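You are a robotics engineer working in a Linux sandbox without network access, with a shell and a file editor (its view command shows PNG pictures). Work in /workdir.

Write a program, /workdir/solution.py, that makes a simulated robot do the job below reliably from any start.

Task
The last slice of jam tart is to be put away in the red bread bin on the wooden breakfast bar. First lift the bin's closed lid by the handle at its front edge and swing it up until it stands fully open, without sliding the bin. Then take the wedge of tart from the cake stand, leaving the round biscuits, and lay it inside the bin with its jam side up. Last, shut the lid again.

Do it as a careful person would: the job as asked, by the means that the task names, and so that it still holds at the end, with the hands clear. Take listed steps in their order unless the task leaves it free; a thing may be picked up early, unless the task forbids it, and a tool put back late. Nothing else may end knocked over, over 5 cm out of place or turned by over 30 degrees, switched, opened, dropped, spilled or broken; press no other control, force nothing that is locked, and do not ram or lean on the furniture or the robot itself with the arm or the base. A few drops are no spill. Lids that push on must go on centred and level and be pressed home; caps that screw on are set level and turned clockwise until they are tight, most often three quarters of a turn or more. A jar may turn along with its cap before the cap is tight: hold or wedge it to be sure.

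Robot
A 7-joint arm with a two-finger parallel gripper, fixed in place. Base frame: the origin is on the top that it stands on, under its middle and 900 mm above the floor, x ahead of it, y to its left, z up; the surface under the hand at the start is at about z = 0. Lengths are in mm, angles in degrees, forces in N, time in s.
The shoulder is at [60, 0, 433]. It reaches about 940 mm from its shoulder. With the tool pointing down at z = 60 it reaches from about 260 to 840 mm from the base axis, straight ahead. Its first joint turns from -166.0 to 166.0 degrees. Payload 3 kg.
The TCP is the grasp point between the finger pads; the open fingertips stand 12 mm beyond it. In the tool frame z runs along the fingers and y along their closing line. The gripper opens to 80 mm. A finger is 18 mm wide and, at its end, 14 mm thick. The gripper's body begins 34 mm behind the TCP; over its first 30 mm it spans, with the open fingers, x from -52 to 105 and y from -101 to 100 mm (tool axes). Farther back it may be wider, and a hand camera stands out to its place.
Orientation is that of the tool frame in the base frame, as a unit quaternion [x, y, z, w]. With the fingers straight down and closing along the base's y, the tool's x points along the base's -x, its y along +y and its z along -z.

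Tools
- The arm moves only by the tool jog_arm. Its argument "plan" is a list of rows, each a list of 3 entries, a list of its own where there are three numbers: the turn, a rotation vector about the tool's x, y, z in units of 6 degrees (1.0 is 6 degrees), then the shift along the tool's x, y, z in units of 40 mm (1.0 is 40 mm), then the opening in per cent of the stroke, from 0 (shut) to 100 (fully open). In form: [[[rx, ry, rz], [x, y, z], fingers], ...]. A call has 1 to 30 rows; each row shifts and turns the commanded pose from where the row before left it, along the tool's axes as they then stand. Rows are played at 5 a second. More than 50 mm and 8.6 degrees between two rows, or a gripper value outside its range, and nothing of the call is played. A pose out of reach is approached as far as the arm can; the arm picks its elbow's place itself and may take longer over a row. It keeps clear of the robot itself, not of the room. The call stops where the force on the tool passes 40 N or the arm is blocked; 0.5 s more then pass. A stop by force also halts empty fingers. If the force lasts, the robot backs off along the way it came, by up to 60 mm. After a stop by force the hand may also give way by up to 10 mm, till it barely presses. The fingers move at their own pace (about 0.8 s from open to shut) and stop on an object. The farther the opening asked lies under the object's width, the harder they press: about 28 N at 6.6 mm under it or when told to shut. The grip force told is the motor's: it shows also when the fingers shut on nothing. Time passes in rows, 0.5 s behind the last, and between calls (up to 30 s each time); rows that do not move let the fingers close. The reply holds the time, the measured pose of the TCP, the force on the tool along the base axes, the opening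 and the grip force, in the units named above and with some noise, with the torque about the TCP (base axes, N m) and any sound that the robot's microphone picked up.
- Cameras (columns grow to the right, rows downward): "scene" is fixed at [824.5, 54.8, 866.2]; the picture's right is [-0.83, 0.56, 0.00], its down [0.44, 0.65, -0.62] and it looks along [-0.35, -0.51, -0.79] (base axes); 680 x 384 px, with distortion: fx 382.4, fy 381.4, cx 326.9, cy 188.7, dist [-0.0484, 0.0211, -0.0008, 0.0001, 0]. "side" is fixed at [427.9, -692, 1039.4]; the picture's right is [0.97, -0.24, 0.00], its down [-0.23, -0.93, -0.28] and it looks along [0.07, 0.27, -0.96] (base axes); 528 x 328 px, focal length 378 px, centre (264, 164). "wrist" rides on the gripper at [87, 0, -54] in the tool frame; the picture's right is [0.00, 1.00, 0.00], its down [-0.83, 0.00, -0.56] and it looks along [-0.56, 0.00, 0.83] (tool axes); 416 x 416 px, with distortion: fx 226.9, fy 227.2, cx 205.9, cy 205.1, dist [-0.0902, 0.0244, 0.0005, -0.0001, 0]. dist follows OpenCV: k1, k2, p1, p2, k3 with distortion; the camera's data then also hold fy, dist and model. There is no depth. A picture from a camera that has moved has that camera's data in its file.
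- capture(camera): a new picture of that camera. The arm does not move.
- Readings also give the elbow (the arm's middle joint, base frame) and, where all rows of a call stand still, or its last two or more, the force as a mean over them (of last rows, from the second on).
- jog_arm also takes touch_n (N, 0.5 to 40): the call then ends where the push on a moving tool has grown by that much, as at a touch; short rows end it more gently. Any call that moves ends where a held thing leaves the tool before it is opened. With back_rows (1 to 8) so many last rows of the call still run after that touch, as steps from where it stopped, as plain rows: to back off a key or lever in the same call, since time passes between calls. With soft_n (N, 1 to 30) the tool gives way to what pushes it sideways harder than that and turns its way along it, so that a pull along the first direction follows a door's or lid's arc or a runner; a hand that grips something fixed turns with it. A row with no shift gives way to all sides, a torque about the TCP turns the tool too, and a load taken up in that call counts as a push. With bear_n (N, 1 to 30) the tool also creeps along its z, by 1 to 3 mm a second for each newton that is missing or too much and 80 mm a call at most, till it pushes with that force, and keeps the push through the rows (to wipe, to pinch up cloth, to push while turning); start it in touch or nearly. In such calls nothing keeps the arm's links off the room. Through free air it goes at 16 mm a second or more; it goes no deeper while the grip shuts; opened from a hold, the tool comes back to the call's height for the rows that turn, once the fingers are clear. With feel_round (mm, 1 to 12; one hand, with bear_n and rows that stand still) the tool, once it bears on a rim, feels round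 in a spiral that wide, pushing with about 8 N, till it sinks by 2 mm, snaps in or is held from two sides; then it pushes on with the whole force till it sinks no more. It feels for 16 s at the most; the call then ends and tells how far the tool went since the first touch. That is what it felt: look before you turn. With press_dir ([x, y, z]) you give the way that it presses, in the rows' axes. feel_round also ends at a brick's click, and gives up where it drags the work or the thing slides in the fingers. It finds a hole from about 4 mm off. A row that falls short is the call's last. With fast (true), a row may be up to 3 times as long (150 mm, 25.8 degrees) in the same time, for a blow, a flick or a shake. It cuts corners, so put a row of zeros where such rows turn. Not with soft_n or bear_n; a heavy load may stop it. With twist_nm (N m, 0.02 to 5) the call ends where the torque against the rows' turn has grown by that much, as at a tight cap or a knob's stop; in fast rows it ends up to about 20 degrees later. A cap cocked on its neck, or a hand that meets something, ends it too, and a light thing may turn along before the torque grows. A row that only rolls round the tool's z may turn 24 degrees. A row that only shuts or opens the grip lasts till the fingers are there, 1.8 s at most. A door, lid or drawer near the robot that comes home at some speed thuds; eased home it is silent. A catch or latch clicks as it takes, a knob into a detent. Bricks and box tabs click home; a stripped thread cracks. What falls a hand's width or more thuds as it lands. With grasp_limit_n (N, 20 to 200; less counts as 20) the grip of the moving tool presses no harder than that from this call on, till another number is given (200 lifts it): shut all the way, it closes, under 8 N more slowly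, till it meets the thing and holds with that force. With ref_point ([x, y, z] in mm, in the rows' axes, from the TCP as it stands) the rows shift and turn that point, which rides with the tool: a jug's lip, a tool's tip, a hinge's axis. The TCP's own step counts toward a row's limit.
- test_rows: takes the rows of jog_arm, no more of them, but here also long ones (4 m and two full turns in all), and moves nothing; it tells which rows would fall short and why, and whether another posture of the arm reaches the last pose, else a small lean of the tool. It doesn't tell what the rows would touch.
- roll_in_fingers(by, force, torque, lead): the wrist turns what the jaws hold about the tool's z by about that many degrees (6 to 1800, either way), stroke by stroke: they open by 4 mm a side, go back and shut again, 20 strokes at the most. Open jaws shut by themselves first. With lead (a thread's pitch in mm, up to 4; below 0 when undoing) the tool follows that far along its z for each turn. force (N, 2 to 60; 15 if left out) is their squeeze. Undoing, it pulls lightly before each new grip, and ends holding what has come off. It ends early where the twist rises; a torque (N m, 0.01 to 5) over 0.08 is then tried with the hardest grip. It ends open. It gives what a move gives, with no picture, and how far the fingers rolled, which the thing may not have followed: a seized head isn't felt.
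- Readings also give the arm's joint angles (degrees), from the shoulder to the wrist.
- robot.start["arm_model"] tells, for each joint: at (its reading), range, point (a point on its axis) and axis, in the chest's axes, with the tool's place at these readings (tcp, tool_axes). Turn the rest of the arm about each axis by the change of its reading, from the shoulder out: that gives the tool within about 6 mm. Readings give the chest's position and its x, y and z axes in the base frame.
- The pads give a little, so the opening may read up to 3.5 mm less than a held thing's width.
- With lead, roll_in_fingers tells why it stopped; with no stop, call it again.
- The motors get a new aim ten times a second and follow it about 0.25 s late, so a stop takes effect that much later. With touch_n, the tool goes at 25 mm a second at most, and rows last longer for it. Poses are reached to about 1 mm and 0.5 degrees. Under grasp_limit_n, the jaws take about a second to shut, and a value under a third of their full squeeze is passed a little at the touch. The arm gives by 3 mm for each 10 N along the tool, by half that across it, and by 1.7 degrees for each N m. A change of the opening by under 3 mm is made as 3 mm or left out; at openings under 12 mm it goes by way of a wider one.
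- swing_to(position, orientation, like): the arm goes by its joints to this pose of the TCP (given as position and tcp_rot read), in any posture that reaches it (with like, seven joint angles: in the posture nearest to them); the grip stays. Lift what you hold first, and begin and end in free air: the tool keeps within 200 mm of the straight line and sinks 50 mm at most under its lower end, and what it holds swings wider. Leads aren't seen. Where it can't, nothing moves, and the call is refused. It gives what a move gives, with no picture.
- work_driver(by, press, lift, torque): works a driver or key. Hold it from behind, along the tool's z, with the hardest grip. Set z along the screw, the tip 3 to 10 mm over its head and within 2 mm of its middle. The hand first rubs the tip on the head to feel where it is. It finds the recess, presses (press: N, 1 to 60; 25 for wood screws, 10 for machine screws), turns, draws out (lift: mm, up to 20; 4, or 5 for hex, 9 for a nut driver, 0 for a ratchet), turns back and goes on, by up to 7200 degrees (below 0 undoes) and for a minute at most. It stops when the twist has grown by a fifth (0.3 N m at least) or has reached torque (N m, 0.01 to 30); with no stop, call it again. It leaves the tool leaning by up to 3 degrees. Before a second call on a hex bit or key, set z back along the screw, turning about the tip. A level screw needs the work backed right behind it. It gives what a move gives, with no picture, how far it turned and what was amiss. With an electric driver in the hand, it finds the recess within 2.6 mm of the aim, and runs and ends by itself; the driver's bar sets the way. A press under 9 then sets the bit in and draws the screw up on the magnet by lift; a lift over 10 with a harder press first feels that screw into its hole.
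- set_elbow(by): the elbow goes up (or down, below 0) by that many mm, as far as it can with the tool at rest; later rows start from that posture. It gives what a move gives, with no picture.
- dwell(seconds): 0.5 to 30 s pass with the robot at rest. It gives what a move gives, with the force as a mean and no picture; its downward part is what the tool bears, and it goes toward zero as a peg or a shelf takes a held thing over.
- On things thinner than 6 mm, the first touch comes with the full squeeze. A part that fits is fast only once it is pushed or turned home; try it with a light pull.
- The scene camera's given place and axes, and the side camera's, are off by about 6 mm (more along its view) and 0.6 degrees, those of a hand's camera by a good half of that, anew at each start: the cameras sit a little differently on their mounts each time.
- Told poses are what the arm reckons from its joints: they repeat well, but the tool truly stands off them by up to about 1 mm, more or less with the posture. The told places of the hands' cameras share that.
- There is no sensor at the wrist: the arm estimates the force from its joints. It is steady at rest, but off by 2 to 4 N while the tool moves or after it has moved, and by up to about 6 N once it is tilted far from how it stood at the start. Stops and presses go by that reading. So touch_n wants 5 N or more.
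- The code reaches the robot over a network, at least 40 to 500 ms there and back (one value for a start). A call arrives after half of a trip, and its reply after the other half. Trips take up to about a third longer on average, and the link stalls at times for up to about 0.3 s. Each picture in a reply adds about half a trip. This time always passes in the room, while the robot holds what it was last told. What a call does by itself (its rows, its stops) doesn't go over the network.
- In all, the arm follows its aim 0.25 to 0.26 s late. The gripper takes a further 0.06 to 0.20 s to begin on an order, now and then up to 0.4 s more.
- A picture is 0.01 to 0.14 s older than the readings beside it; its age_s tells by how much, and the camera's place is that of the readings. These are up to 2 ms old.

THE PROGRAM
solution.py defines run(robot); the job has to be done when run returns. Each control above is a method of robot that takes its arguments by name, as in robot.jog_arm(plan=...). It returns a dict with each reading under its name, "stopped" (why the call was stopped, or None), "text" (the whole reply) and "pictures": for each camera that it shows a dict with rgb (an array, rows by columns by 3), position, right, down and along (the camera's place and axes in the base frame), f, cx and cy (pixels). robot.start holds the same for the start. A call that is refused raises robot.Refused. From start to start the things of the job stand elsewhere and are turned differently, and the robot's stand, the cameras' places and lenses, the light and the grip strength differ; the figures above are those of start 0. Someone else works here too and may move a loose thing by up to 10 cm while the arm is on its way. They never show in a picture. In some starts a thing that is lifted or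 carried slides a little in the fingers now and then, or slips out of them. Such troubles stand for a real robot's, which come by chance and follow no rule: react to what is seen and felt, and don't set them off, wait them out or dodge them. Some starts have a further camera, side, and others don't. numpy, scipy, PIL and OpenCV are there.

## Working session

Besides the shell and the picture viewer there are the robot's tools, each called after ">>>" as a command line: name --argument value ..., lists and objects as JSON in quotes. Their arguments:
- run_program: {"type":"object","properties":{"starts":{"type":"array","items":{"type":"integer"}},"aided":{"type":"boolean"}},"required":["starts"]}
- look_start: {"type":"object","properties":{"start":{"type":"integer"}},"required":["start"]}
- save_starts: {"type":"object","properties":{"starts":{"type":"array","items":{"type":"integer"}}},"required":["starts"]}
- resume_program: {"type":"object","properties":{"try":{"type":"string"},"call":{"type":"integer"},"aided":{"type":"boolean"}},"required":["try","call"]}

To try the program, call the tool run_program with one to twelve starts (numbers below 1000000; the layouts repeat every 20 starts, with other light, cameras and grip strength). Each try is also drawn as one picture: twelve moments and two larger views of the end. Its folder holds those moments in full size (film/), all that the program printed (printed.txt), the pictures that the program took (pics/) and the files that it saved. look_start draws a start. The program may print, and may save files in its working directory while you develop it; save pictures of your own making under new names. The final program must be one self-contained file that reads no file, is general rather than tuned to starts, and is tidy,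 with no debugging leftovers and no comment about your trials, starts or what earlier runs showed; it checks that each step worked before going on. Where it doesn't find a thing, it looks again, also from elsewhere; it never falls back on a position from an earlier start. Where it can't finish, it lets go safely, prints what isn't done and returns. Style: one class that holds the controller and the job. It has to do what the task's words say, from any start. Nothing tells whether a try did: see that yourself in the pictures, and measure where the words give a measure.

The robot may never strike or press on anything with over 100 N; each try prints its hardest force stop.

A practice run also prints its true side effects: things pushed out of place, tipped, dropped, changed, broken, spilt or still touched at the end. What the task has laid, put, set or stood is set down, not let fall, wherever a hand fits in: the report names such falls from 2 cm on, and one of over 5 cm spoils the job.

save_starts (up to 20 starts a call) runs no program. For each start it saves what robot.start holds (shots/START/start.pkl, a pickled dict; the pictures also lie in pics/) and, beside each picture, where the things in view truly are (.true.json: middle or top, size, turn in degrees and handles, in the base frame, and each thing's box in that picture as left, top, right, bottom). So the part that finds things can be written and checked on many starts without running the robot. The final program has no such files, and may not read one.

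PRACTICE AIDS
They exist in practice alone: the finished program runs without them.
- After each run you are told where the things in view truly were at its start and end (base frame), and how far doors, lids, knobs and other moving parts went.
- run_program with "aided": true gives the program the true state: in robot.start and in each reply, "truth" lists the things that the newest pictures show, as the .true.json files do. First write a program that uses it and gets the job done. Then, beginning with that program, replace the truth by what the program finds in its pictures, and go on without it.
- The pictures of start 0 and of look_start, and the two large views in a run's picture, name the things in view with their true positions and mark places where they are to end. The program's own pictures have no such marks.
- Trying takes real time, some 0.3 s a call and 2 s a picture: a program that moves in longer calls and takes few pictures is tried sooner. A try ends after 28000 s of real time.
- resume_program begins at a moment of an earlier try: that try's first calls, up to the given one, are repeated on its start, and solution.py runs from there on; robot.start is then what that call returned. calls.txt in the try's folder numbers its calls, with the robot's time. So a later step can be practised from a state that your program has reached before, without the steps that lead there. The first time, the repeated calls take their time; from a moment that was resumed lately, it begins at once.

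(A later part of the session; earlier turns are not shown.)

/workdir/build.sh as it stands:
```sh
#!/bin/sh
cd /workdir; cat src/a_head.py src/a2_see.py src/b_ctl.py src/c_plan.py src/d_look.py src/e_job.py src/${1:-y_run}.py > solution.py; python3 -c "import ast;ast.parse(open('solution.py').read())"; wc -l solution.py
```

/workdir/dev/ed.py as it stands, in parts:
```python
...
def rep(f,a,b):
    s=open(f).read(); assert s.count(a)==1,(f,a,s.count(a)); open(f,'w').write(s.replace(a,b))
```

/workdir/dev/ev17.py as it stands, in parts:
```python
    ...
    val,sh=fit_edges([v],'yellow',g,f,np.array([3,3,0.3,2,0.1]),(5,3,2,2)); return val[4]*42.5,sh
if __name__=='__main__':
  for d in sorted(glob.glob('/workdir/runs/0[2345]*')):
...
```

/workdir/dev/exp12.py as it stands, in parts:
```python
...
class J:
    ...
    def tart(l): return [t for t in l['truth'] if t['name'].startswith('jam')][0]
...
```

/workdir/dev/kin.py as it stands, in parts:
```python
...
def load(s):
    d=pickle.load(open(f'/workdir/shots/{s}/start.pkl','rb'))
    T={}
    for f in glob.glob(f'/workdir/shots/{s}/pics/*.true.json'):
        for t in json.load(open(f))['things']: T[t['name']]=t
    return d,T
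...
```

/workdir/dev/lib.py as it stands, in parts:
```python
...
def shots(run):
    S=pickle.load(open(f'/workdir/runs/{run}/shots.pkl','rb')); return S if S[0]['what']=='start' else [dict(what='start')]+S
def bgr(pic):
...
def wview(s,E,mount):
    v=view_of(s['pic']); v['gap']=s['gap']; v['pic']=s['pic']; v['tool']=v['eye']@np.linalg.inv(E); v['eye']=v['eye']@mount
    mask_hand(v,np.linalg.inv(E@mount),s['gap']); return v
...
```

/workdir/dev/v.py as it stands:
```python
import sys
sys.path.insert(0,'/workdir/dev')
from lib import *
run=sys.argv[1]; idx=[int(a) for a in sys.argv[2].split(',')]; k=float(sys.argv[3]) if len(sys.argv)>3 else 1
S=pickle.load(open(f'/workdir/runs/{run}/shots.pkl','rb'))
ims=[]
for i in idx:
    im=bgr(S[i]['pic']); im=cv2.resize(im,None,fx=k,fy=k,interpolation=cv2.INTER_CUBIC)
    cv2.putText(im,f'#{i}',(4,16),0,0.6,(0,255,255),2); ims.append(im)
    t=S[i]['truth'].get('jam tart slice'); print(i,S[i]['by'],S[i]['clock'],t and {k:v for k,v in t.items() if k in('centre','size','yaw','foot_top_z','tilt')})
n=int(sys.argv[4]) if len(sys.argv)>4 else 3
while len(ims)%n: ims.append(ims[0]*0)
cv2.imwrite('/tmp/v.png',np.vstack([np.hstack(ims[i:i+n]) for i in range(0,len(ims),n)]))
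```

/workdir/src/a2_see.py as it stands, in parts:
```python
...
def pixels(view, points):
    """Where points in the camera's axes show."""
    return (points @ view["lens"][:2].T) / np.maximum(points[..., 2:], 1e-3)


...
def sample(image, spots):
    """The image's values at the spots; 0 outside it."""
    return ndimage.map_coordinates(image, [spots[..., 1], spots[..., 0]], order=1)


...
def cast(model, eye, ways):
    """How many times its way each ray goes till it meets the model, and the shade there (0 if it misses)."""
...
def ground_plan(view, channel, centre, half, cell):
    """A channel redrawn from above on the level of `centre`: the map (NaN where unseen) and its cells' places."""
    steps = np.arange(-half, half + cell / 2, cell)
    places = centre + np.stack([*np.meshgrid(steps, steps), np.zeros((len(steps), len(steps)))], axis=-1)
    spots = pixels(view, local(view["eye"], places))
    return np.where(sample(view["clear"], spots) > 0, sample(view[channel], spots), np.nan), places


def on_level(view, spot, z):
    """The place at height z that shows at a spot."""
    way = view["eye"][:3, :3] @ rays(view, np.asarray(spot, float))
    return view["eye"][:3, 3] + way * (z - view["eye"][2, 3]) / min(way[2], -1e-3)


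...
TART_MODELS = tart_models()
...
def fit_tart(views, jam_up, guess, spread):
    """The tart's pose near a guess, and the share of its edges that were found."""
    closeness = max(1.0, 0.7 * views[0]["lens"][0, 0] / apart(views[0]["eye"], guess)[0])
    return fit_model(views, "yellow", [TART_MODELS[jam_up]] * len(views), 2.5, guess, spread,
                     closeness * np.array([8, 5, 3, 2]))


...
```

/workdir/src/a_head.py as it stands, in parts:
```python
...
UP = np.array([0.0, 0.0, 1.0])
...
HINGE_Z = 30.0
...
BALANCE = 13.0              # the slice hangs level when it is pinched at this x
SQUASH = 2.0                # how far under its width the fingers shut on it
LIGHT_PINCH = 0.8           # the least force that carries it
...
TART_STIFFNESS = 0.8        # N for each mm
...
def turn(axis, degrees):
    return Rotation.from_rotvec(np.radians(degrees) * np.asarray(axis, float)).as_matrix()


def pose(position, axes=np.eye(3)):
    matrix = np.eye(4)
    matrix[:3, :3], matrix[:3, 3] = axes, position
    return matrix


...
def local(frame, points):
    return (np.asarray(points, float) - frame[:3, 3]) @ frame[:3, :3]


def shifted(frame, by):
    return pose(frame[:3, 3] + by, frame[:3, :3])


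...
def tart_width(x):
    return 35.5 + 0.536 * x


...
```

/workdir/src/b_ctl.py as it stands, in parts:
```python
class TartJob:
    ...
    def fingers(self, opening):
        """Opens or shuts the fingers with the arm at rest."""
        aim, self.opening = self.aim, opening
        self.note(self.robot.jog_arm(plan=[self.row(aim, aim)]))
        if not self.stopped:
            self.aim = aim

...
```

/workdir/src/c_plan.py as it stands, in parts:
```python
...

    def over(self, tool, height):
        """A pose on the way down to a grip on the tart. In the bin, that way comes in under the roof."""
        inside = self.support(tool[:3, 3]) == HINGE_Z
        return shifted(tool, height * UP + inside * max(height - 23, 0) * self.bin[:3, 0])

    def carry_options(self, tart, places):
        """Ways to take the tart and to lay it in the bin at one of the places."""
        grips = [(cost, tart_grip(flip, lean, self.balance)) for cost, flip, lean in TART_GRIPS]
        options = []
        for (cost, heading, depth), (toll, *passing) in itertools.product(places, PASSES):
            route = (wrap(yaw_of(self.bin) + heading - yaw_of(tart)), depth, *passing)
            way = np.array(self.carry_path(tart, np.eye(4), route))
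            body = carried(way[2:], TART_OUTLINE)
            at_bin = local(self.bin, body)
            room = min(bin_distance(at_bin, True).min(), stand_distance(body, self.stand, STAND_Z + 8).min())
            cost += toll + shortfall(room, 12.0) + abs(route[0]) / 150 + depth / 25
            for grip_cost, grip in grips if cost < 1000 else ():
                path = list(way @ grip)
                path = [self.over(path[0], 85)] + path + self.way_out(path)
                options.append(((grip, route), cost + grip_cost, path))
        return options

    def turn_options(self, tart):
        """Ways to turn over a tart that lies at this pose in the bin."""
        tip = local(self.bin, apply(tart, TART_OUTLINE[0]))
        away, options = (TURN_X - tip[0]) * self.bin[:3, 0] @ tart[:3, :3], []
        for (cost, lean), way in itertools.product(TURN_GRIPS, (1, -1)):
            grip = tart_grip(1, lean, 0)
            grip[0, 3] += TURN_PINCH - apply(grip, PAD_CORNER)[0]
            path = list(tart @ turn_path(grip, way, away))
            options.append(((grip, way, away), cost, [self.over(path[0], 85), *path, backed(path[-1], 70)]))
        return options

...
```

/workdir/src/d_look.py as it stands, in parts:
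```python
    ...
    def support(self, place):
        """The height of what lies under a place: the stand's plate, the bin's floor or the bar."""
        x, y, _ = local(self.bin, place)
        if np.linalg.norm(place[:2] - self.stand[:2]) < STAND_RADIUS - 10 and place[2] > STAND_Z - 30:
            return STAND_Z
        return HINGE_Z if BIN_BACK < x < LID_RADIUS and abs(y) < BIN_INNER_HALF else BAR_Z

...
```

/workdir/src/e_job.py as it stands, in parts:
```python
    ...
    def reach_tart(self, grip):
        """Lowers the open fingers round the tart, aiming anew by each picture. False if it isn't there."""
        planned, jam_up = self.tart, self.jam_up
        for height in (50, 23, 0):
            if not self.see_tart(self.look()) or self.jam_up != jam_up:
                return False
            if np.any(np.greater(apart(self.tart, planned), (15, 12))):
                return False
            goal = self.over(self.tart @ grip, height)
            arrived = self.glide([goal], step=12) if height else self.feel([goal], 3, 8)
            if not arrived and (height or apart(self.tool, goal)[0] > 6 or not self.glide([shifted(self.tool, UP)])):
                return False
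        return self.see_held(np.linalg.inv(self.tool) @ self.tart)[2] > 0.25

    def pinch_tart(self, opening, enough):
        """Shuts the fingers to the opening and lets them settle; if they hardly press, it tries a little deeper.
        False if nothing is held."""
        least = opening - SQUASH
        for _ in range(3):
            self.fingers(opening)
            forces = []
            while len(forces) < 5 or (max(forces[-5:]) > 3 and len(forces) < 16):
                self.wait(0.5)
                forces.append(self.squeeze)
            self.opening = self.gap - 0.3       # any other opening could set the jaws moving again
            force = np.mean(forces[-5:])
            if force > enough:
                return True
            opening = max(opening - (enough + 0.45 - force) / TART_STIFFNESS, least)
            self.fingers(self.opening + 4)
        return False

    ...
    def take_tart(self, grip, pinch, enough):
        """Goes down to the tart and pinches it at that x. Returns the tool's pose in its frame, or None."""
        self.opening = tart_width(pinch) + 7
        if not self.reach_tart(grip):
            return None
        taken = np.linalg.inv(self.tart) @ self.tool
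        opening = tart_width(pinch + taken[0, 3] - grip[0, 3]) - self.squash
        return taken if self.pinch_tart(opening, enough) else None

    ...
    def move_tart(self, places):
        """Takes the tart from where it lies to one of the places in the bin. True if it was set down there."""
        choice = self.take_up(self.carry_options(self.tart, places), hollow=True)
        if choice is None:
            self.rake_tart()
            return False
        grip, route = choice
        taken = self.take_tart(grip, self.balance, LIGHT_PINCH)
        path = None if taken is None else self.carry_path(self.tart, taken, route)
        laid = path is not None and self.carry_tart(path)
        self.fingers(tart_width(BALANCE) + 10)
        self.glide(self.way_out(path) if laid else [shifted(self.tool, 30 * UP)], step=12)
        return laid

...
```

```bash
cd /workdir && cp -r src bak/src_048 && cat dev/ed.py && grep -n "self.over(" src/[a-e]*.py && python3 - <<'E'
exec(open('dev/ed.py').read())
rep('src/c_plan.py','''    def over(self, tool, height):
        """A pose on the way down to a grip on the tart. In the bin, that way comes in under the roof."""
        inside = self.support(tool[:3, 3]) == HINGE_Z
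        return shifted(tool, height * UP + inside * max(height - 23, 0) * self.bin[:3, 0])
''','''    def over(self, tart, grip, height):
        """A pose on the way down to a grip on the tart. That way comes from its narrow end, so that the
        fingers need little room beside it, and in the bin from under the roof's edge."""
        tool = tart @ shifted(grip, (-0.45 * min(height, 23), 0, 0))
        inside = self.support(tool[:3, 3]) == HINGE_Z
        return shifted(tool, height * UP + inside * max(height - 23, 0) * self.bin[:3, 0])
''')
rep('src/c_plan.py','path = [self.over(path[0], 85)] + path','path = [self.over(tart, grip, 85)] + path')
rep('src/c_plan.py','[self.over(path[0], 85), *path,','[self.over(tart, grip, 85), *path,')
rep('src/e_job.py','self.over(self.tart @ grip, height)','self.over(self.tart, grip, height)')
rep('src/e_job.py','''        least = opening - SQUASH
        for _ in range(3):
            self.fingers(opening)
''','''        opening = round(opening) + 0.1      # the jaws settle best on a whole millimetre
        least = opening - 2
        for _ in range(3):
            self.fingers(opening)
''')
rep('src/e_job.py','opening = max(opening - (enough + 0.45 - force) / TART_STIFFNESS, least)','opening = max(opening - np.ceil((enough + 0.2 - force) / TART_STIFFNESS), least)')
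rep('src/e_job.py','self.opening = tart_width(pinch) + 7','self.opening = tart_width(pinch) + 4.5')
rep('src/e_job.py','self.fingers(tart_width(BALANCE) + 10)','self.fingers(tart_width(self.balance) + 8)')
rep('src/a_head.py','SQUASH = 2.0 ','SQUASH = 2.4 ')
E
./build.sh z_dev
```

```text
def sub(f,a,b,new):
    s=open(f).read(); i=s.index(a); j=s.index(b,i) if b else len(s); open(f,'w').write(s[:i]+new+s[j:])
def rep(f,a,b):
    s=open(f).read(); assert s.count(a)==1,(f,a,s.count(a)); open(f,'w').write(s.replace(a,b))
src/c_plan.py:124:                path = [self.over(path[0], 85)] + path + self.way_out(path)
src/c_plan.py:136:            options.append(((grip, way, away), cost, [self.over(path[0], 85), *path, backed(path[-1], 70)]))
src/e_job.py:81:            goal = self.over(self.tart @ grip, height)
1524 solution.py
```

>>> run_program --starts '[140,160,161,162,163,164,165,166,167,168]' --aided true

```text
start 140: the program ran to its end; ended at 146 s after 84 calls; force stops 0; side effects: none; picture: runs/049_start140/film.png
truly, at the start (base frame, mm): bread bin lid middle [674.0, -382.0, 136.0], turned to -0.0 degrees (shut 0.0, open 78.0); jam tart slice middle [382.0, -660.0, 109.0], turned -117.0 degrees; bread bin middle [730.0, -417.0, 113.0], turned -122.0 degrees; nutcracker lever middle [466.0, 265.0, 180.0], turned to 0.1 degrees (shut 0.0, open 55.0)
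truly, at the end (base frame, mm): bread bin lid middle [673.0, -382.0, 136.0], turned to -0.0 degrees (shut 0.0, open 78.0); jam tart slice middle [696.0, -396.0, 39.0], turned -29.0 degrees; bread bin middle [730.0, -417.0, 113.0], turned -122.0 degrees
truly, parts that move: bread bin lid turns from 0 (shut) to 78 (open) degrees: -0 at the start, -0 to 78 on the way, -0 at the end; nutcracker lever turns from 0 (shut) to 55 (open) degrees: 0.1 at the start, 0.1 to 0.1 on the way, 0.1 at the end; calculator key 7 slides from 0 (shut) to 3 (open) mm: -0 at the start, -0 to -0 on the way, -0 at the end; calculator key 8 slides from 0 (shut) to 3 (open) mm: -0 at the start, -0 to -0 on the way, -0 at the end; calculator key 9 slides from 0 (shut) to 3 (open) mm: -0 at the start, -0 to -0 on the way, -0 at the end; calculator key 4 slides from 0 (shut) to 3 (open) mm: -0 at the start, -0 to -0 on the way, -0 at the end; calculator divide key slides from 0 (shut) to 3 (open) mm: -0 at the start, -0 to -0 on the way, -0 at the end; calculator key 5 slides from 0 (shut) to 3 (open) mm: -0 at the start, -0 to -0 on the way, -0 at the end
Done: the tart lies in the bin and the lid is shut.

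start 160: the program ran to its end; ended at 148 s after 85 calls; force stops 0; side effects: none; picture: runs/049_start160/film.png
truly, at the start (base frame, mm): bread bin lid middle [674.0, -382.0, 136.0], turned to -0.0 degrees (shut 0.0, open 78.0); jam tart slice middle [382.0, -660.0, 109.0], turned -117.0 degrees; bread bin middle [730.0, -417.0, 113.0], turned -122.0 degrees; nutcracker lever middle [466.0, 265.0, 180.0], turned to 0.1 degrees (shut 0.0, open 55.0); walnut middle [336.0, -1.0, 21.0], turned -34.0 degrees; walnut middle [322.0, 41.0, 21.0], turned 91.0 degrees; walnut middle [302.0, 18.0, 21.0], turned -126.0 degrees; nut dish middle [306.0, 25.0, 14.0], turned -129.0 degrees; walnut middle [276.0, -2.0, 20.0], turned -129.0 degrees; walnut middle [275.0, 40.0, 19.0], turned 126.0 degrees
truly, at the end (base frame, mm): bread bin lid middle [674.0, -382.0, 136.0], turned to -0.0 degrees (shut 0.0, open 78.0); jam tart slice middle [692.0, -400.0, 39.0], turned -29.0 degrees; bread bin middle [730.0, -417.0, 113.0], turned -122.0 degrees
truly, parts that move: bread bin lid turns from 0 (shut) to 78 (open) degrees: -0 at the start, -0 to 78 on the way, -0 at the end; nutcracker lever turns from 0 (shut) to 55 (open) degrees: 0.1 at the start, 0.1 to 0.1 on the way, 0.1 at the end; calculator key 7 slides from 0 (shut) to 3 (open) mm: -0 at the start, -0 to -0 on the way, -0 at the end; calculator key 8 slides from 0 (shut) to 3 (open) mm: -0 at the start, -0 to -0 on the way, -0 at the end; calculator key 9 slides from 0 (shut) to 3 (open) mm: -0 at the start, -0 to -0 on the way, -0 at the end; calculator key 4 slides from 0 (shut) to 3 (open) mm: -0 at the start, -0 to -0 on the way, -0 at the end; calculator divide key slides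 from 0 (shut) to 3 (open) mm: -0 at the start, -0 to -0 on the way, -0 at the end; calculator key 5 slides from 0 (shut) to 3 (open) mm: -0 at the start, -0 to -0 on the way, -0 at the end
Done: the tart lies in the bin and the lid is shut.

start 161: the program ran to its end; ended at 146 s after 97 calls; force stops 0; side effects: none; picture: runs/049_start161/film.png
truly, at the start (base frame, mm): bread bin lid middle [499.0, 530.0, 136.0], turned to -0.0 degrees (shut 0.0, open 78.0); jam tart slice middle [854.0, 146.0, 109.0], turned -35.0 degrees; bread bin middle [546.0, 576.0, 113.0], turned -46.0 degrees; nutcracker lever middle [-51.0, 367.0, 180.0], turned to 0.1 degrees (shut 0.0, open 55.0)
truly, at the end (base frame, mm): bread bin lid middle [499.0, 530.0, 136.0], turned to -0.0 degrees (shut 0.0, open 78.0); jam tart slice middle [521.0, 545.0, 39.0], turned 47.0 degrees; bread bin middle [546.0, 576.0, 113.0], turned -46.0 degrees
truly, parts that move: bread bin lid turns from 0 (shut) to 78 (open) degrees: -0 at the start, -0 to 78 on the way, -0 at the end; nutcracker lever turns from 0 (shut) to 55 (open) degrees: 0.1 at the start, 0.1 to 0.1 on the way, 0.1 at the end; calculator key 7 slides from 0 (shut) to 3 (open) mm: -0 at the start, -0 to -0 on the way, -0 at the end; calculator key 8 slides from 0 (shut) to 3 (open) mm: -0 at the start, -0 to -0 on the way, -0 at the end; calculator key 4 slides from 0 (shut) to 3 (open) mm: -0 at the start, -0 to -0 on the way, -0 at the end; calculator key 1 slides from 0 (shut) to 3 (open) mm: -0 at the start, -0 to -0 on the way, -0 at the end; calculator key 5 slides from 0 (shut) to 3 (open) mm: -0 at the start, -0 to -0 on the way, -0 at the end; calculator key 9 slides from 0 (shut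) to 3 (open) mm: -0 at the start, -0 to -0 on the way, -0 at the end
Done: the tart lies in the bin and the lid is shut.

start 162: the program ran to its end; ended at 137 s after 89 calls; force stops 0; side effects: none; picture: runs/049_start162/film.png
truly, at the start (base frame, mm): bread bin lid middle [88.0, 744.0, 136.0], turned to -0.0 degrees (shut 0.0, open 78.0); jam tart slice middle [512.0, 713.0, 109.0], turned 5.0 degrees; bread bin middle [85.0, 810.0, 113.0], turned 3.0 degrees
truly, at the end (base frame, mm): bread bin lid middle [88.0, 744.0, 136.0], turned to -0.0 degrees (shut 0.0, open 78.0); jam tart slice middle [88.0, 748.0, 39.0], turned 65.0 degrees; bread bin middle [85.0, 810.0, 113.0], turned 3.0 degrees
truly, parts that move: bread bin lid turns from 0 (shut) to 78 (open) degrees: -0 at the start, -0 to 78 on the way, -0 at the end; calculator key 7 slides from 0 (shut) to 3 (open) mm: -0 at the start, -0 to -0 on the way, -0 at the end; calculator key 8 slides from 0 (shut) to 3 (open) mm: -0 at the start, -0 to -0 on the way, -0 at the end; calculator key 4 slides from 0 (shut) to 3 (open) mm: -0 at the start, -0 to -0 on the way, -0 at the end; calculator key 9 slides from 0 (shut) to 3 (open) mm: -0 at the start, -0 to -0 on the way, -0 at the end; calculator key 5 slides from 0 (shut) to 3 (open) mm: -0 at the start, -0 to -0 on the way, -0 at the end; calculator divide key slides from 0 (shut) to 3 (open) mm: -0 at the start, -0 to -0 on the way, -0 at the end; calculator key 1 slides from 0 (shut) to 3 (open) mm: -0 at the start, -0 to -0 on the way, -0 at the end
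Done: the tart lies in the bin and the lid is shut.

start 163: the program ran to its end; ended at 540 s after 377 calls; force stops 0; side effects: tart slice tipped; picture: runs/049_start163/film.png
truly, at the start (base frame, mm): bread bin lid middle [371.0, 611.0, 136.0], turned to -0.0 degrees (shut 0.0, open 78.0); jam tart slice middle [706.0, 292.0, 109.0], turned -34.0 degrees; bread bin middle [409.0, 665.0, 113.0], turned -35.0 degrees; calculator key 7 middle [370.0, 162.0, 16.0], slid to -0.0 (shut 0.0, open 3.0); calculator key 4 middle [355.0, 143.0, 16.0], slid to -0.0 (shut 0.0, open 3.0); calculator key 8 middle [389.0, 148.0, 16.0], slid to -0.0 (shut 0.0, open 3.0)
truly, at the end (base frame, mm): bread bin lid middle [482.0, 767.0, 160.0], turned to 78.0 degrees (shut 0.0, open 78.0); jam tart slice middle [374.0, 582.0, 46.0], turned -167.0 degrees; bread bin top [415.0, 672.0, 30.0], turned -35.0 degrees; bread bin middle [409.0, 665.0, 113.0], turned -35.0 degrees; nutcracker lever middle [-115.0, 394.0, 180.0], turned to 0.1 degrees (shut 0.0, open 55.0); lever nutcracker middle [-94.0, 363.0, 39.0], turned 34.0 degrees; walnut middle [135.0, 233.0, 21.0], turned 49.0 degrees; walnut middle [91.0, 224.0, 21.0], turned 174.0 degrees; walnut middle [111.0, 202.0, 21.0], turned -43.0 degrees; nut dish middle [105.0, 207.0, 14.0], turned -46.0 degrees
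truly, parts that move: bread bin lid turns from 0 (shut) to 78 (open) degrees: -0 at the start, -0 to 78 on the way, 78 at the end; calculator key 7 slides from 0 (shut) to 3 (open) mm: -0 at the start, -0 to -0 on the way, -0 at the end; calculator key 4 slides from 0 (shut) to 3 (open) mm: -0 at the start, -0 to -0 on the way, -0 at the end; calculator key 8 slides from 0 (shut) to 3 (open) mm: -0 at the start, -0 to -0 on the way, -0 at the end; nutcracker lever turns from 0 (shut) to 55 (open) degrees: 0.1 at the start, 0.1 to 0.1 on the way, 0.1 at the end; calculator key 1 slides from 0 (shut) to 3 (open) mm: -0 at the start, -0 to -0 on the way, -0 at the end; calculator key 5 slides from 0 (shut) to 3 (open) mm: -0 at the start, -0 to -0 on the way, -0 at the end; calculator key 9 slides from 0 (shut) to 3 (open) mm: -0 at the start, -0 to -0 on the way, -0 at the end
Not done: lay the tart in the bin, shut the lid (the tart is nowhere to be seen).

start 164: the program ran to its end; ended at 134 s after 87 calls; force stops 0; side effects: none; picture: runs/049_start164/film.png
truly, at the start (base frame, mm): bread bin lid middle [417.0, 615.0, 136.0], turned to -0.0 degrees (shut 0.0, open 78.0); jam tart slice middle [733.0, 279.0, 109.0], turned -32.0 degrees; bread bin middle [463.0, 663.0, 113.0], turned -44.0 degrees; grater presser middle [407.0, -96.0, 196.0], turned to -0.0 degrees (shut 0.0, open 120.0); grater crank middle [399.0, -81.0, 121.0], turned to -0.0 degrees (shut 0.0, open 360.0); calculator minus key middle [390.0, 95.0, 16.0], slid to -0.0 (shut 0.0, open 3.0); calculator times key middle [404.0, 115.0, 16.0], slid to -0.0 (shut 0.0, open 3.0); calculator plus key middle [376.0, 75.0, 16.0], slid to -0.0 (shut 0.0, open 3.0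); calculator divide key middle [419.0, 135.0, 16.0], slid to -0.0 (shut 0.0, open 3.0); calculator key 3 middle [370.0, 109.0, 16.0], slid to -0.0 (shut 0.0, open 3.0); calculator key 6 middle [385.0, 129.0, 16.0], slid to -0.0 (shut 0.0, open 3.0); calculator equals key middle [356.0, 89.0, 16.0], slid to -0.0 (shut 0.0, open 3.0); calculator key 9 middle [399.0, 149.0, 16.0], slid to -0.0 (shut 0.0, open 3.0); calculator key 2 middle [351.0, 123.0, 16.0], slid to -0.0 (shut 0.0, open 3.0); calculator key 5 middle [365.0, 143.0, 16.0], slid to -0.0 (shut 0.0, open 3.0); calculator key 0 middle [337.0, 103.0, 16.0], slid to -0.0 (shut 0.0, open 3.0)
truly, at the end (base frame, mm): bread bin lid middle [417.0, 615.0, 136.0], turned to -0.0 degrees (shut 0.0, open 78.0); jam tart slice middle [432.0, 632.0, 39.0], turned -131.0 degrees; bread bin middle [463.0, 663.0, 113.0], turned -44.0 degrees
truly, parts that move: bread bin lid turns from 0 (shut) to 78 (open) degrees: -0 at the start, -0 to 78 on the way, -0 at the end; grater presser turns from 0 (shut) to 120 (open) degrees: -0 at the start, -0 to -0 on the way, -0 at the end; grater crank turns from 0 (shut) to 360 (open) degrees: -0 at the start, -0 to -0 on the way, -0 at the end; calculator minus key slides from 0 (shut) to 3 (open) mm: -0 at the start, -0 to -0 on the way, -0 at the end; calculator times key slides from 0 (shut) to 3 (open) mm: -0 at the start, -0 to -0 on the way, -0 at the end; calculator plus key slides from 0 (shut) to 3 (open) mm: -0 at the start, -0 to -0 on the way, -0 at the end; calculator divide key slides from 0 (shut) to 3 (open) mm: -0 at the start, -0 to -0 on the way, -0 at the end; calculator key 3 slides from 0 (shut) to 3 (open) mm: -0 at the start, -0 to -0 on the way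, -0 at the end
Done: the tart lies in the bin and the lid is shut.

start 165: the program ran to its end; ended at 147 s after 86 calls; force stops 0; side effects: none; picture: runs/049_start165/film.png
truly, at the start (base frame, mm): bread bin lid middle [348.0, 655.0, 136.0], turned to -0.0 degrees (shut 0.0, open 78.0); jam tart slice middle [710.0, 272.0, 109.0], turned -35.0 degrees; bread bin middle [396.0, 700.0, 113.0], turned -47.0 degrees
truly, at the end (base frame, mm): bread bin lid middle [348.0, 654.0, 136.0], turned to -0.0 degrees (shut 0.0, open 78.0); jam tart slice middle [363.0, 671.0, 39.0], turned -136.0 degrees; bread bin middle [396.0, 700.0, 113.0], turned -47.0 degrees
truly, parts that move: bread bin lid turns from 0 (shut) to 78 (open) degrees: -0 at the start, -0 to 78 on the way, -0 at the end; nutcracker lever turns from 0 (shut) to 55 (open) degrees: 0.1 at the start, 0.1 to 0.1 on the way, 0.1 at the end; calculator divide key slides from 0 (shut) to 3 (open) mm: -0 at the start, -0 to -0 on the way, -0 at the end; calculator key 9 slides from 0 (shut) to 3 (open) mm: -0 at the start, -0 to -0 on the way, -0 at the end; calculator key 8 slides from 0 (shut) to 3 (open) mm: -0 at the start, -0 to -0 on the way, -0 at the end; calculator key 7 slides from 0 (shut) to 3 (open) mm: -0 at the start, -0 to -0 on the way, -0 at the end; calculator times key slides from 0 (shut) to 3 (open) mm: -0 at the start, -0 to -0 on the way, -0 at the end; calculator key 6 slides from 0 (shut) to 3 (open) mm: -0 at the start, -0 to -0 on the way, -0 at the end
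Done: the tart lies in the bin and the lid is shut.

start 166: the program ran to its end; ended at 153 s after 98 calls; force stops 0; side effects: none; picture: runs/049_start166/film.png
truly, at the start (base frame, mm): bread bin lid middle [275.0, -216.0, 136.0], turned to -0.0 degrees (shut 0.0, open 78.0); jam tart slice middle [288.0, -676.0, 109.0], turned -73.0 degrees; bread bin middle [342.0, -210.0, 113.0], turned -85.0 degrees
truly, at the end (base frame, mm): bread bin lid middle [275.0, -216.0, 136.0], turned to -0.0 degrees (shut 0.0, open 78.0); jam tart slice middle [301.0, -217.0, 39.0], turned 7.0 degrees; bread bin middle [342.0, -210.0, 113.0], turned -85.0 degrees
truly, parts that move: bread bin lid turns from 0 (shut) to 78 (open) degrees: -0 at the start, -0 to 78 on the way, -0 at the end; calculator key 7 slides from 0 (shut) to 3 (open) mm: -0 at the start, -0 to -0 on the way, -0 at the end; calculator key 4 slides from 0 (shut) to 3 (open) mm: -0 at the start, -0 to -0 on the way, -0 at the end; calculator key 8 slides from 0 (shut) to 3 (open) mm: -0 at the start, -0 to -0 on the way, -0 at the end; calculator key 5 slides from 0 (shut) to 3 (open) mm: -0 at the start, -0 to -0 on the way, -0 at the end; calculator key 1 slides from 0 (shut) to 3 (open) mm: -0 at the start, -0 to -0 on the way, -0 at the end; calculator key 9 slides from 0 (shut) to 3 (open) mm: -0 at the start, -0 to -0 on the way, -0 at the end; calculator key 2 slides from 0 (shut) to 3 (open) mm: -0 at the start, -0 to -0 on the way, -0 at the end
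Done: the tart lies in the bin and the lid is shut.

start 167: the program ran to its end; ended at 167 s after 99 calls; force stops 0; side effects: none; picture: runs/049_start167/film.png
truly, at the start (base frame, mm): bread bin lid middle [364.0, 677.0, 136.0], turned to -0.0 degrees (shut 0.0, open 78.0); jam tart slice middle [666.0, 329.0, 109.0], turned -34.0 degrees; bread bin middle [411.0, 724.0, 113.0], turned -46.0 degrees; nutcracker lever middle [-115.0, 394.0, 180.0], turned to 0.1 degrees (shut 0.0, open 55.0)
truly, at the end (base frame, mm): bread bin lid middle [364.0, 677.0, 136.0], turned to -0.0 degrees (shut 0.0, open 78.0); jam tart slice middle [372.0, 680.0, 39.0], turned 16.0 degrees; bread bin middle [411.0, 723.0, 113.0], turned -46.0 degrees
truly, parts that move: bread bin lid turns from 0 (shut) to 78 (open) degrees: -0 at the start, -0 to 78 on the way, -0 at the end; nutcracker lever turns from 0 (shut) to 55 (open) degrees: 0.1 at the start, 0.1 to 0.1 on the way, 0.1 at the end; calculator key 7 slides from 0 (shut) to 3 (open) mm: -0 at the start, -0 to -0 on the way, -0 at the end; calculator divide key slides from 0 (shut) to 3 (open) mm: -0 at the start, -0 to -0 on the way, -0 at the end; calculator key 9 slides from 0 (shut) to 3 (open) mm: -0 at the start, -0 to -0 on the way, -0 at the end; calculator key 8 slides from 0 (shut) to 3 (open) mm: -0 at the start, -0 to -0 on the way, -0 at the end; calculator times key slides from 0 (shut) to 3 (open) mm: -0 at the start, -0 to -0 on the way, -0 at the end; calculator key 6 slides from 0 (shut) to 3 (open) mm: -0 at the start, -0 to -0 on the way, -0 at the end
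Done: the tart lies in the bin and the lid is shut.

start 168: the program ran to its end; ended at 157 s after 86 calls; force stops 0; side effects: none; picture: runs/049_start168/film.png
truly, at the start (base frame, mm): bread bin lid middle [468.0, 515.0, 136.0], turned to -0.0 degrees (shut 0.0, open 78.0); jam tart slice middle [760.0, 150.0, 109.0], turned 131.0 degrees; bread bin middle [521.0, 555.0, 113.0], turned -53.0 degrees
truly, at the end (base frame, mm): bread bin lid middle [468.0, 515.0, 136.0], turned to -0.0 degrees (shut 0.0, open 78.0); jam tart slice middle [490.0, 530.0, 39.0], turned 39.0 degrees; bread bin middle [521.0, 555.0, 113.0], turned -53.0 degrees
truly, parts that move: bread bin lid turns from 0 (shut) to 78 (open) degrees: -0 at the start, -0 to 78 on the way, -0 at the end; nutcracker lever turns from 0 (shut) to 55 (open) degrees: 0.1 at the start, 0.1 to 0.1 on the way, 0.1 at the end; calculator key 7 slides from 0 (shut) to 3 (open) mm: -0 at the start, -0 to -0 on the way, -0 at the end; calculator key 4 slides from 0 (shut) to 3 (open) mm: -0 at the start, -0 to -0 on the way, -0 at the end; calculator key 8 slides from 0 (shut) to 3 (open) mm: -0 at the start, -0 to -0 on the way, -0 at the end; calculator key 1 slides from 0 (shut) to 3 (open) mm: -0 at the start, -0 to -0 on the way, -0 at the end; calculator key 5 slides from 0 (shut) to 3 (open) mm: -0 at the start, -0 to -0 on the way, -0 at the end; calculator key 9 slides from 0 (shut) to 3 (open) mm: -0 at the start, -0 to -0 on the way, -0 at the end
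Done: the tart lies in the bin and the lid is shut.
```

```bash
cd /workdir && python3 dev/summ.py 049 | cut -c1-140
```

```text
== 049_start140  maxF 8.7 holds 2 grip 1.0 12 [ 87.  85. 285. 120.   1.]
   72 pinch True n1 max 2.2 end 1.52
   83 #14 held -4 4.6 m 0.71 38.9/1.3 tilt 1 slid [-0.  -1.5 -1.7 -1.1]
== 049_start160  maxF 10.0 holds 2 grip 1.0 12 [ 88.  85. 285. 120.   1.]
   73 pinch True n1 max 1.6 end 1.22
== 049_start161  maxF 6.2 holds 2 grip 1.0 12 [ 83.  85. 285. 120.   1.] grip 1.0 12 [ 82.  85. 285. 120.   1.]
   55 #9 tart True sh 0.8 up d [-15.5 -25.8   0.    1. ] err [ 1.3 -0.9 -0.5  0. ]
   55 reach False
   78 pinch True n1 max 1.4 end 1.06
== 049_start162  maxF 7.0 holds 2 grip -1.0 32 [ 60. 105. 285. 120.   1.]
   69 pinch True n1 max 1.6 end 1.00
   82 #14 held -4 4.3 m 0.51 40.3/0.7 tilt 0 slid [ 0.3  0.6  0.  -0.6]
== 049_start163 Not done: lay the tart in the bin, shut the lid (the tart is nowhere to be seen). maxF 4.9 holds 1 grip -1.0 -12 [-89.  85. 
   52 #9 tart True sh 0.86 up d [-21.9 -20.9   0.    0.9] err [-0.2  0.3 -0.5 -0.2]
   52 reach False
   75 pinch True n1 max 1.6 end 1.14
   89    stop: stopped in row 11: the held thing left the tool; t F [ 0.3 -0.8 -0.3]
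   94 LOST at [352.8 574.9  72.4]
   104 #18 tart True sh 0.68 up d [ 65.4  -8.4 -10.   12.5] err [ 4.  -0.6  3.5  1.7]
   111 measured True [204.2  -3.1  18.3] head 10 up [-18.7   3.1] true tilt 20 err [-2.8  0.4  1.8 -0.7]
   129 pinch True n1 max 1.5 end 1.10
   142    stop: stopped in row 9: the held thing left the tool; th F [ 1.2 -0.8  2.2]
   146 LOST at [319.  534.3  71.2]
   150 LOST at [318.9 534.3  71.3]
   157 #27 tart True sh 0.94 DOWN d [-23.2 -65.9 -20.  -37. ] err [-1.   0.4 -0.5 -0.3]
   167 measured True [272.9  14.5   0. ] head 85 up [0. 0.] true tilt 180 err [-0.7  0.3 -0.5 -0.2]
   188 pinch True n1 max 1.8 end 1.08
   222 measured True [143.7  -0.2  30. ] head -45 up [0. 0.] true tilt 180 err [-0.5  0.1 -0.5 -0.2]
   241 pinch True n1 max 2.1 end 1.28
   256    stop: stopped in row 9: the held thing left the tool; th F [1.2 0.3 0.8]
   260 LOST at [371.7 527.2 118.8]
   266 #41 tart True sh 0.88 DOWN d [ -22.3   18.6    0.  -116.8] err [-0.4 -0.  -0.5  0. ]
   276 measured True [138.4  29.7  30. ] head -161 up [0. 0.] true tilt 180 err [ 0.1 -0.3 -0.5  0.5]
   276 NO OPTION turn_tart
   302 pinch True n3 max 8.4 end 1.02
   310 LOST at [344.9 537.7  69.7]
   319 #48 tart True sh 0.78 DOWN d [-26.   14.4   0.   -3.8] err [-0.7 -0.2  5.5 -1. ]
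   328 measured True [215.4  15.3  13.7] head -165 up [16.2 -4.5] true tilt 163 err [ 3.1 -1.1 -0.8  0.1]
   346 pinch True n1 max 2.2 end 1.70
   348    stop: stopped in row 7: the held thing left the tool; th F [ 0.7 -0.8  1.3]
   382 measured True [143.    0.4  30. ] head -45 up [0. 0.] true tilt 180 err [-0.4 -0.1 -0.5 -0. ]
   400 pinch True n1 max 1.6 end 1.38
   402    stop: stopped in row 8: the held thing left the tool; th F [ 1.7 -0.7  2.2]
   406 LOST at [349.5 583.1  85.3]
   422 measured True [139.3   3.5  30. ] head -48 up [0. 0.] true tilt 180 err [-1.   0.8 -0.5 -0.4]
   440 pinch True n1 max 1.9 end 1.04
   464 #69 held -28 2.4 m 0.78 47.4/1.0 tilt 90 slid [ 2.2 -4.1  4.6 99.7]
   468    stop: stopped in row 15: the held thing left the tool; t F [2.  1.2 2.1]
   480 #70 tart False
   488 #71 tart False
   495 #72 tart False
   498 #73 tart False
   501 #74 tart False
   507 #75 tart False
   510 #76 tart False
   519 #77 tart False
   526 #78 tart False
   530 #79 tart False
   534 #80 tart False
== 049_start164  maxF 5.6 holds 2 grip -1.0 -12 [-100.   85.  285.  120.    1.]
   63 pinch True n1 max 1.3 end 0.86
   71 #13 held -4 4.2 m 0.76 41.2/0.5 tilt 7 slid [-2.8 -1.7  2.6  0.2]
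   76 #14 held -4 4.6 m 0.76 41.2/0.7 tilt 8 slid [-1.9 -2.3  2.1  0.3]
   81 #15 held -4 4.1 m 0.86 41.2/1.1 tilt 8 slid [-1.8 -2.1  2.9  0.2]
== 049_start165  maxF 6.8 holds 2 grip -1.0 -12 [-100.   85.  285.  120.    1.]
   70 pinch True n1 max 1.6 end 0.82
== 049_start166  maxF 4.7 holds 2 grip 1.0 12 [ 80.  85. 285. 120.   1.] grip 1.0 12 [ 81.  85. 285. 120.   1.]
   54 #9 tart True sh 0.82 up d [-22.5 -20.4   0.   -0.5] err [ 0.5 -0.8 -0.5 -0.3]
   54 reach False
   79 pinch True n1 max 1.9 end 1.20
== 049_start167  maxF 6.2 holds 2 grip 1.0 12 [ 50. 105. 285. 120.   1.] grip 1.0 12 [ 49. 105. 285. 120.   1.]
   63 #9 tart True sh 0.79 up d [-13.8 -26.4   0.    0.7] err [-0.7  0.1 -0.5  0.2]
   63 reach False
   91 pinch True n1 max 1.1 end 0.84
   99 #16 held -16 17.8 m 0.71 40.3/0.9 tilt 12 slid [-1.3  0.2  4.5 -0.7]
   103 #17 held -12 13.7 m 0.8 40.3/1.2 tilt 12 slid [-1.4  0.4  4.  -0.5]
   108 #18 held -12 13.4 m 0.77 40.3/1.4 tilt 12 slid [-0.4  0.5  4.3 -0.5]
   111    stop: stopped in row 14: the held thing left the tool; t F [-0.5 -0.1  2.2]
== 049_start168  maxF 5.3 holds 2 grip 1.0 12 [-92.  85. 285. 120.   1.]
   77 pinch True n1 max 1.3 end 0.88
```

```bash
cd /workdir/dev && grep -A12 "^440 pinch" ../runs/049_start163/log.txt | cut -c1-150 | head -8; python3 v.py 049_start163 68,69,70,72,77,79 0.9 3
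```

```text
440 pinch True W 47.2 asked 47.1 hand [20.8  0.3 15.8] [47.1] 47.4/1.9 47.4/1.0 47.4/0.7 47.4/1.4 47.4/1.3 47.4/0.8
464 #69 held -28 2.4 m 0.78 47.4/1.0 tilt 90 slid [ 2.2 -4.1  4.6 99.7]
468    stop: stopped in row 15: the held thing left the tool; t F [2.  1.2 2.1]
480 #70 tart False
488 #71 tart False
495 #72 tart False
498 #73 tart False
501 #74 tart False
68 see_held 433.9 {'centre': [357.0, 585.0, 39.0], 'size': [108.0, 57.0, 17.0], 'yaw': -175.0, 'tilt': 180, 'foot_top_z': [30.0, 47.0]}
69 see_held 463.9 {'centre': [391.0, 591.0, 96.0], 'size': [108.0, 57.0, 17.0], 'yaw': -96.0, 'tilt': 90, 'foot_top_z': [41.0, 151.0]}
70 find_tart 480.4 {'centre': [374.0, 582.0, 46.0], 'size': [108.0, 57.0, 17.0], 'yaw': -167.0, 'tilt': 90, 'foot_top_z': [2.0, 89.0]}
72 find_tart 494.8 {'centre': [374.0, 582.0, 46.0], 'size': [108.0, 57.0, 17.0], 'yaw': -167.0, 'tilt': 90, 'foot_top_z': [2.0, 89.0]}
77 find_tart 519.0 {'centre': [374.0, 582.0, 46.0], 'size': [108.0, 57.0, 17.0], 'yaw': -167.0, 'tilt': 90, 'foot_top_z': [2.0, 89.0]}
79 find_tart 529.7 {'centre': [374.0, 582.0, 46.0], 'size': [108.0, 57.0, 17.0], 'yaw': -167.0, 'tilt': 90, 'foot_top_z': [2.0, 89.0]}
```

View /tmp/v.png

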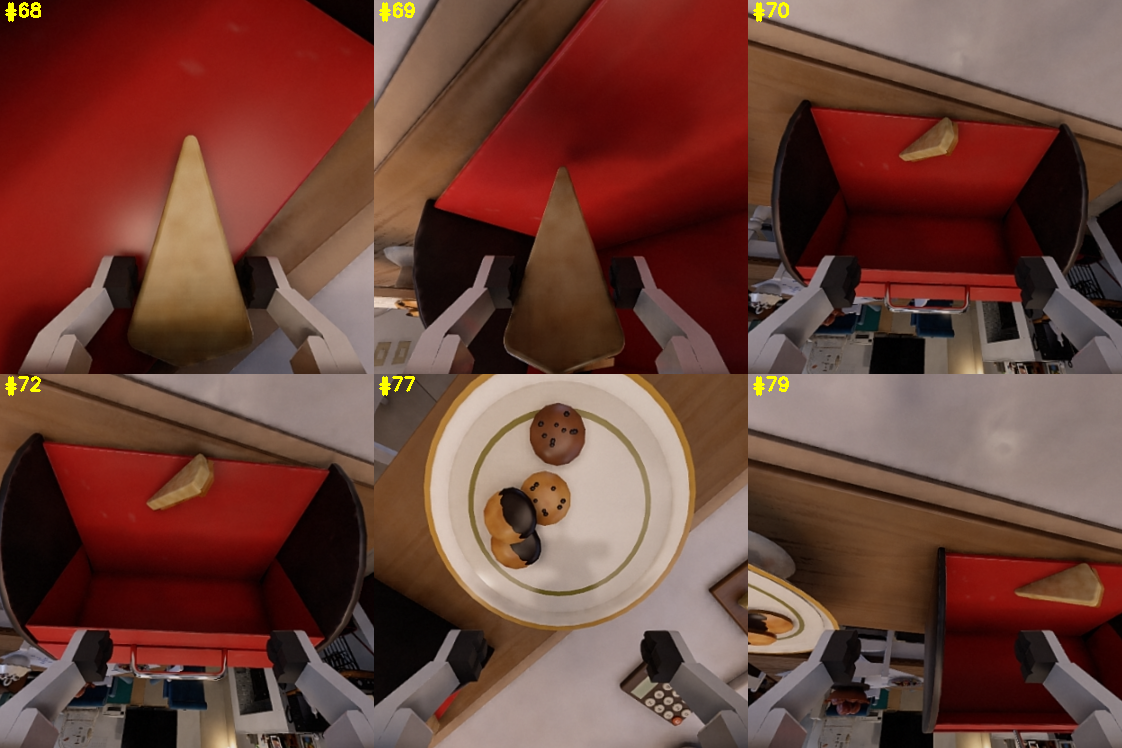

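```bash
cd /workdir/dev && grep -n "def wview" -A6 lib.py; cat > ev18.py <<'E'
from lib import *
TART_EDGES = [(105, 16.7), (-105, 16.7), (22, 51.8), (-17, 50.7)]
def edgewise_guesses(view, z):
    colour, places = ground_plan(view, "yellow", on_level(view, view["lens"][:2, 2], z + 25), 390, 3.0)
    if not np.isfinite(colour).any():
        return []
    nearest = ndimage.distance_transform_edt(np.isnan(colour), return_distances=False, return_indices=True)
    seen = np.isfinite(colour)
    colour = np.nan_to_num(colour, nan=np.nanmedian(colour)).astype(np.float32)
    lumps = cv2.GaussianBlur(colour - cv2.medianBlur((np.clip(colour, 0, 1) * 255).astype(np.uint8), 41) / 255, (0, 0), 3)
    lumps = cv2.GaussianBlur(colour, (0, 0), 3) - cv2.GaussianBlur(colour, (0, 0), 12)
    lumps = (lumps*seen)[40:-40, 40:-40]
    peaks = np.argwhere(lumps == ndimage.maximum_filter(lumps, 25))
    guesses = []
    for row, column in peaks[np.argsort(-lumps[tuple(peaks.T)])[:4]]:
        window, cells = colour[row:row + 81, column:column + 81], places[row + 10:row + 71, column + 10:column + 71]
        best = (0, None)
        for (bearing, height), yaw in itertools.product(TART_EDGES, range(0, 360, 15)):
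            axes = turn(UP, yaw) @ turn((0, 1, 0), 90) @ turn(UP, -bearing)
            frame = pose((*(cells[30, 30] - axes @ (BALANCE, 0, 8))[:2], z + height), axes)
            eye = local(frame, view["eye"][:3, 3])
            reach, shade = [image.reshape(61, 61) for image in cast(TART_MODELS[True], eye, local(frame, cells).reshape(-1, 3) - eye)]
            near = ndimage.binary_dilation(np.isfinite(reach), iterations=4).astype(np.float32)
            scores = np.nan_to_num(cv2.matchTemplate(window, shade.astype(np.float32), cv2.TM_CCOEFF_NORMED, mask=near), posinf=0)
            scores[scores > 1] = 0
            down, right = np.unravel_index(scores.argmax(), scores.shape)
            if scores.max() > best[0]: best = (scores.max(), shifted(frame, (3 * right - 30, 3 * down - 30, 0)))
        if best[1] is not None: guesses.append(best)
    return guesses
if __name__=='__main__':
  for run,idx in (('041_start135',range(13,25)),('049_start163',range(70,81))):
    S=pickle.load(open(f'/workdir/runs/{run}/shots.pkl','rb'))
    for i in idx:
        s=S[i]; v=wview(s,s['camera'],s['mount']); c=np.array(s['truth']['jam tart slice']['centre']); t=time.time()
        sp=pixels(v,local(v['eye'],c)); out=[]
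        for sc,g in edgewise_guesses(v,15.):
            f,sh=fit_tart([v],True,g,(4,4,4,1,4,4)); d=np.linalg.norm(f[:3,3]-c)
            if sc>0.55 or d<60: out.append(f'{sc:.2f}/{sh:.2f} d{d:.0f} n{np.degrees(np.arctan2(f[1,2],f[0,2])):.0f} h{g[2,3]-15:.0f}')
        print(run[-3:],i,sp.round().astype(int),'vis' if sample(v['clear'],sp[None])[0]>0 else '-',' | '.join(out))
  print(time.time()-t)
E
python3 ev18.py
```

```text
36:def wview(s,E,mount):
37-    v=view_of(s['pic']); v['gap']=s['gap']; v['pic']=s['pic']; v['tool']=v['eye']@np.linalg.inv(E); v['eye']=v['eye']@mount
38-    mask_hand(v,np.linalg.inv(E@mount),s['gap']); return v
39-SK=flat_pose(0,1.55,0,-1.9)
40-def err(F,T): d=np.linalg.inv(T)@F; return np.array([*d[:3,3],yaw_of(d)])
135 13 [107  64] vis 0.69/0.77 d5 n-168 h51
135 14 [261 300] vis 0.64/0.37 d314 n122 h52 | 0.71/0.43 d322 n106 h17 | 0.87/0.89 d24 n180 h51
135 15 [-1154 -1511] - 0.74/0.27 d548 n120 h51 | 0.67/0.64 d649 n-178 h17 | 0.68/0.30 d229 n57 h17
135 16 [59 79] vis 0.63/0.45 d424 n-30 h51 | 0.57/0.30 d44 n-122 h17 | 0.60/0.33 d331 n76 h17
135 17 [299  22] vis 0.68/0.46 d440 n-17 h17 | 0.70/0.53 d17 n1 h51
135 18 [-931 -469] - 
135 19 [ 54 116] vis 0.62/0.38 d265 n87 h17
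135 20 [-13 231] - 0.61/0.45 d315 n122 h52 | 0.70/0.30 d313 n104 h17 | 0.63/0.52 d300 n-178 h17 | 0.56/0.72 d26 n180 h51
135 21 [-529 -139] - 0.61/0.28 d266 n32 h17 | 0.74/0.30 d446 n32 h17 | 0.63/0.05 d418 n31 h17
135 22 [-39  34] - 0.59/0.29 d263 n75 h17
135 23 [383 -91] - 0.63/0.41 d496 n-16 h17
135 24 [-92389994 -49979174] - 0.55/0.40 d394 n5 h17 | 0.55/0.38 d672 n60 h51
163 70 [196 162] vis 0.86/0.99 d7 n102 h17 | 0.71/0.21 d315 n-48 h17 | 0.74/0.40 d203 n-13 h52 | 0.60/0.69 d330 n-179 h17
163 71 [ 82 334] - 0.75/0.44 d378 n106 h17 | 0.65/0.65 d441 n-16 h51
163 72 [194 128] vis 0.85/0.99 d7 n102 h17 | 0.59/0.04 d195 n106 h17 | 0.59/0.34 d250 n-162 h17 | 0.72/0.48 d158 n45 h17
163 73 [311 218] vis 0.78/0.89 d16 n104 h17 | 0.70/0.99 d8 n102 h17
163 74 [427 229] - 0.66/0.46 d443 n-1 h17
163 75 [ 89 191] vis 0.87/0.95 d16 n101 h17 | 0.63/0.45 d79 n28 h17 | 0.56/0.42 d143 n44 h17 | 0.61/0.39 d398 n45 h17
163 76 [193 166] vis 0.78/0.98 d7 n102 h17 | 0.68/0.33 d98 n34 h17 | 0.66/0.40 d139 n45 h17
163 77 [ 52 379] - 0.72/0.33 d369 n107 h17 | 0.62/0.35 d448 n180 h51
163 78 [193 124] vis 0.82/0.99 d7 n102 h17 | 0.66/0.11 d130 n62 h52 | 0.72/0.48 d157 n44 h17
163 79 [340 238] vis 0.64/0.49 d71 n162 h17 | 0.53/0.72 d23 n104 h17
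163 80 [490 251] - 0.61/0.51 d475 n15 h17 | 0.62/0.48 d496 n91 h17
1.7298288345336914
```

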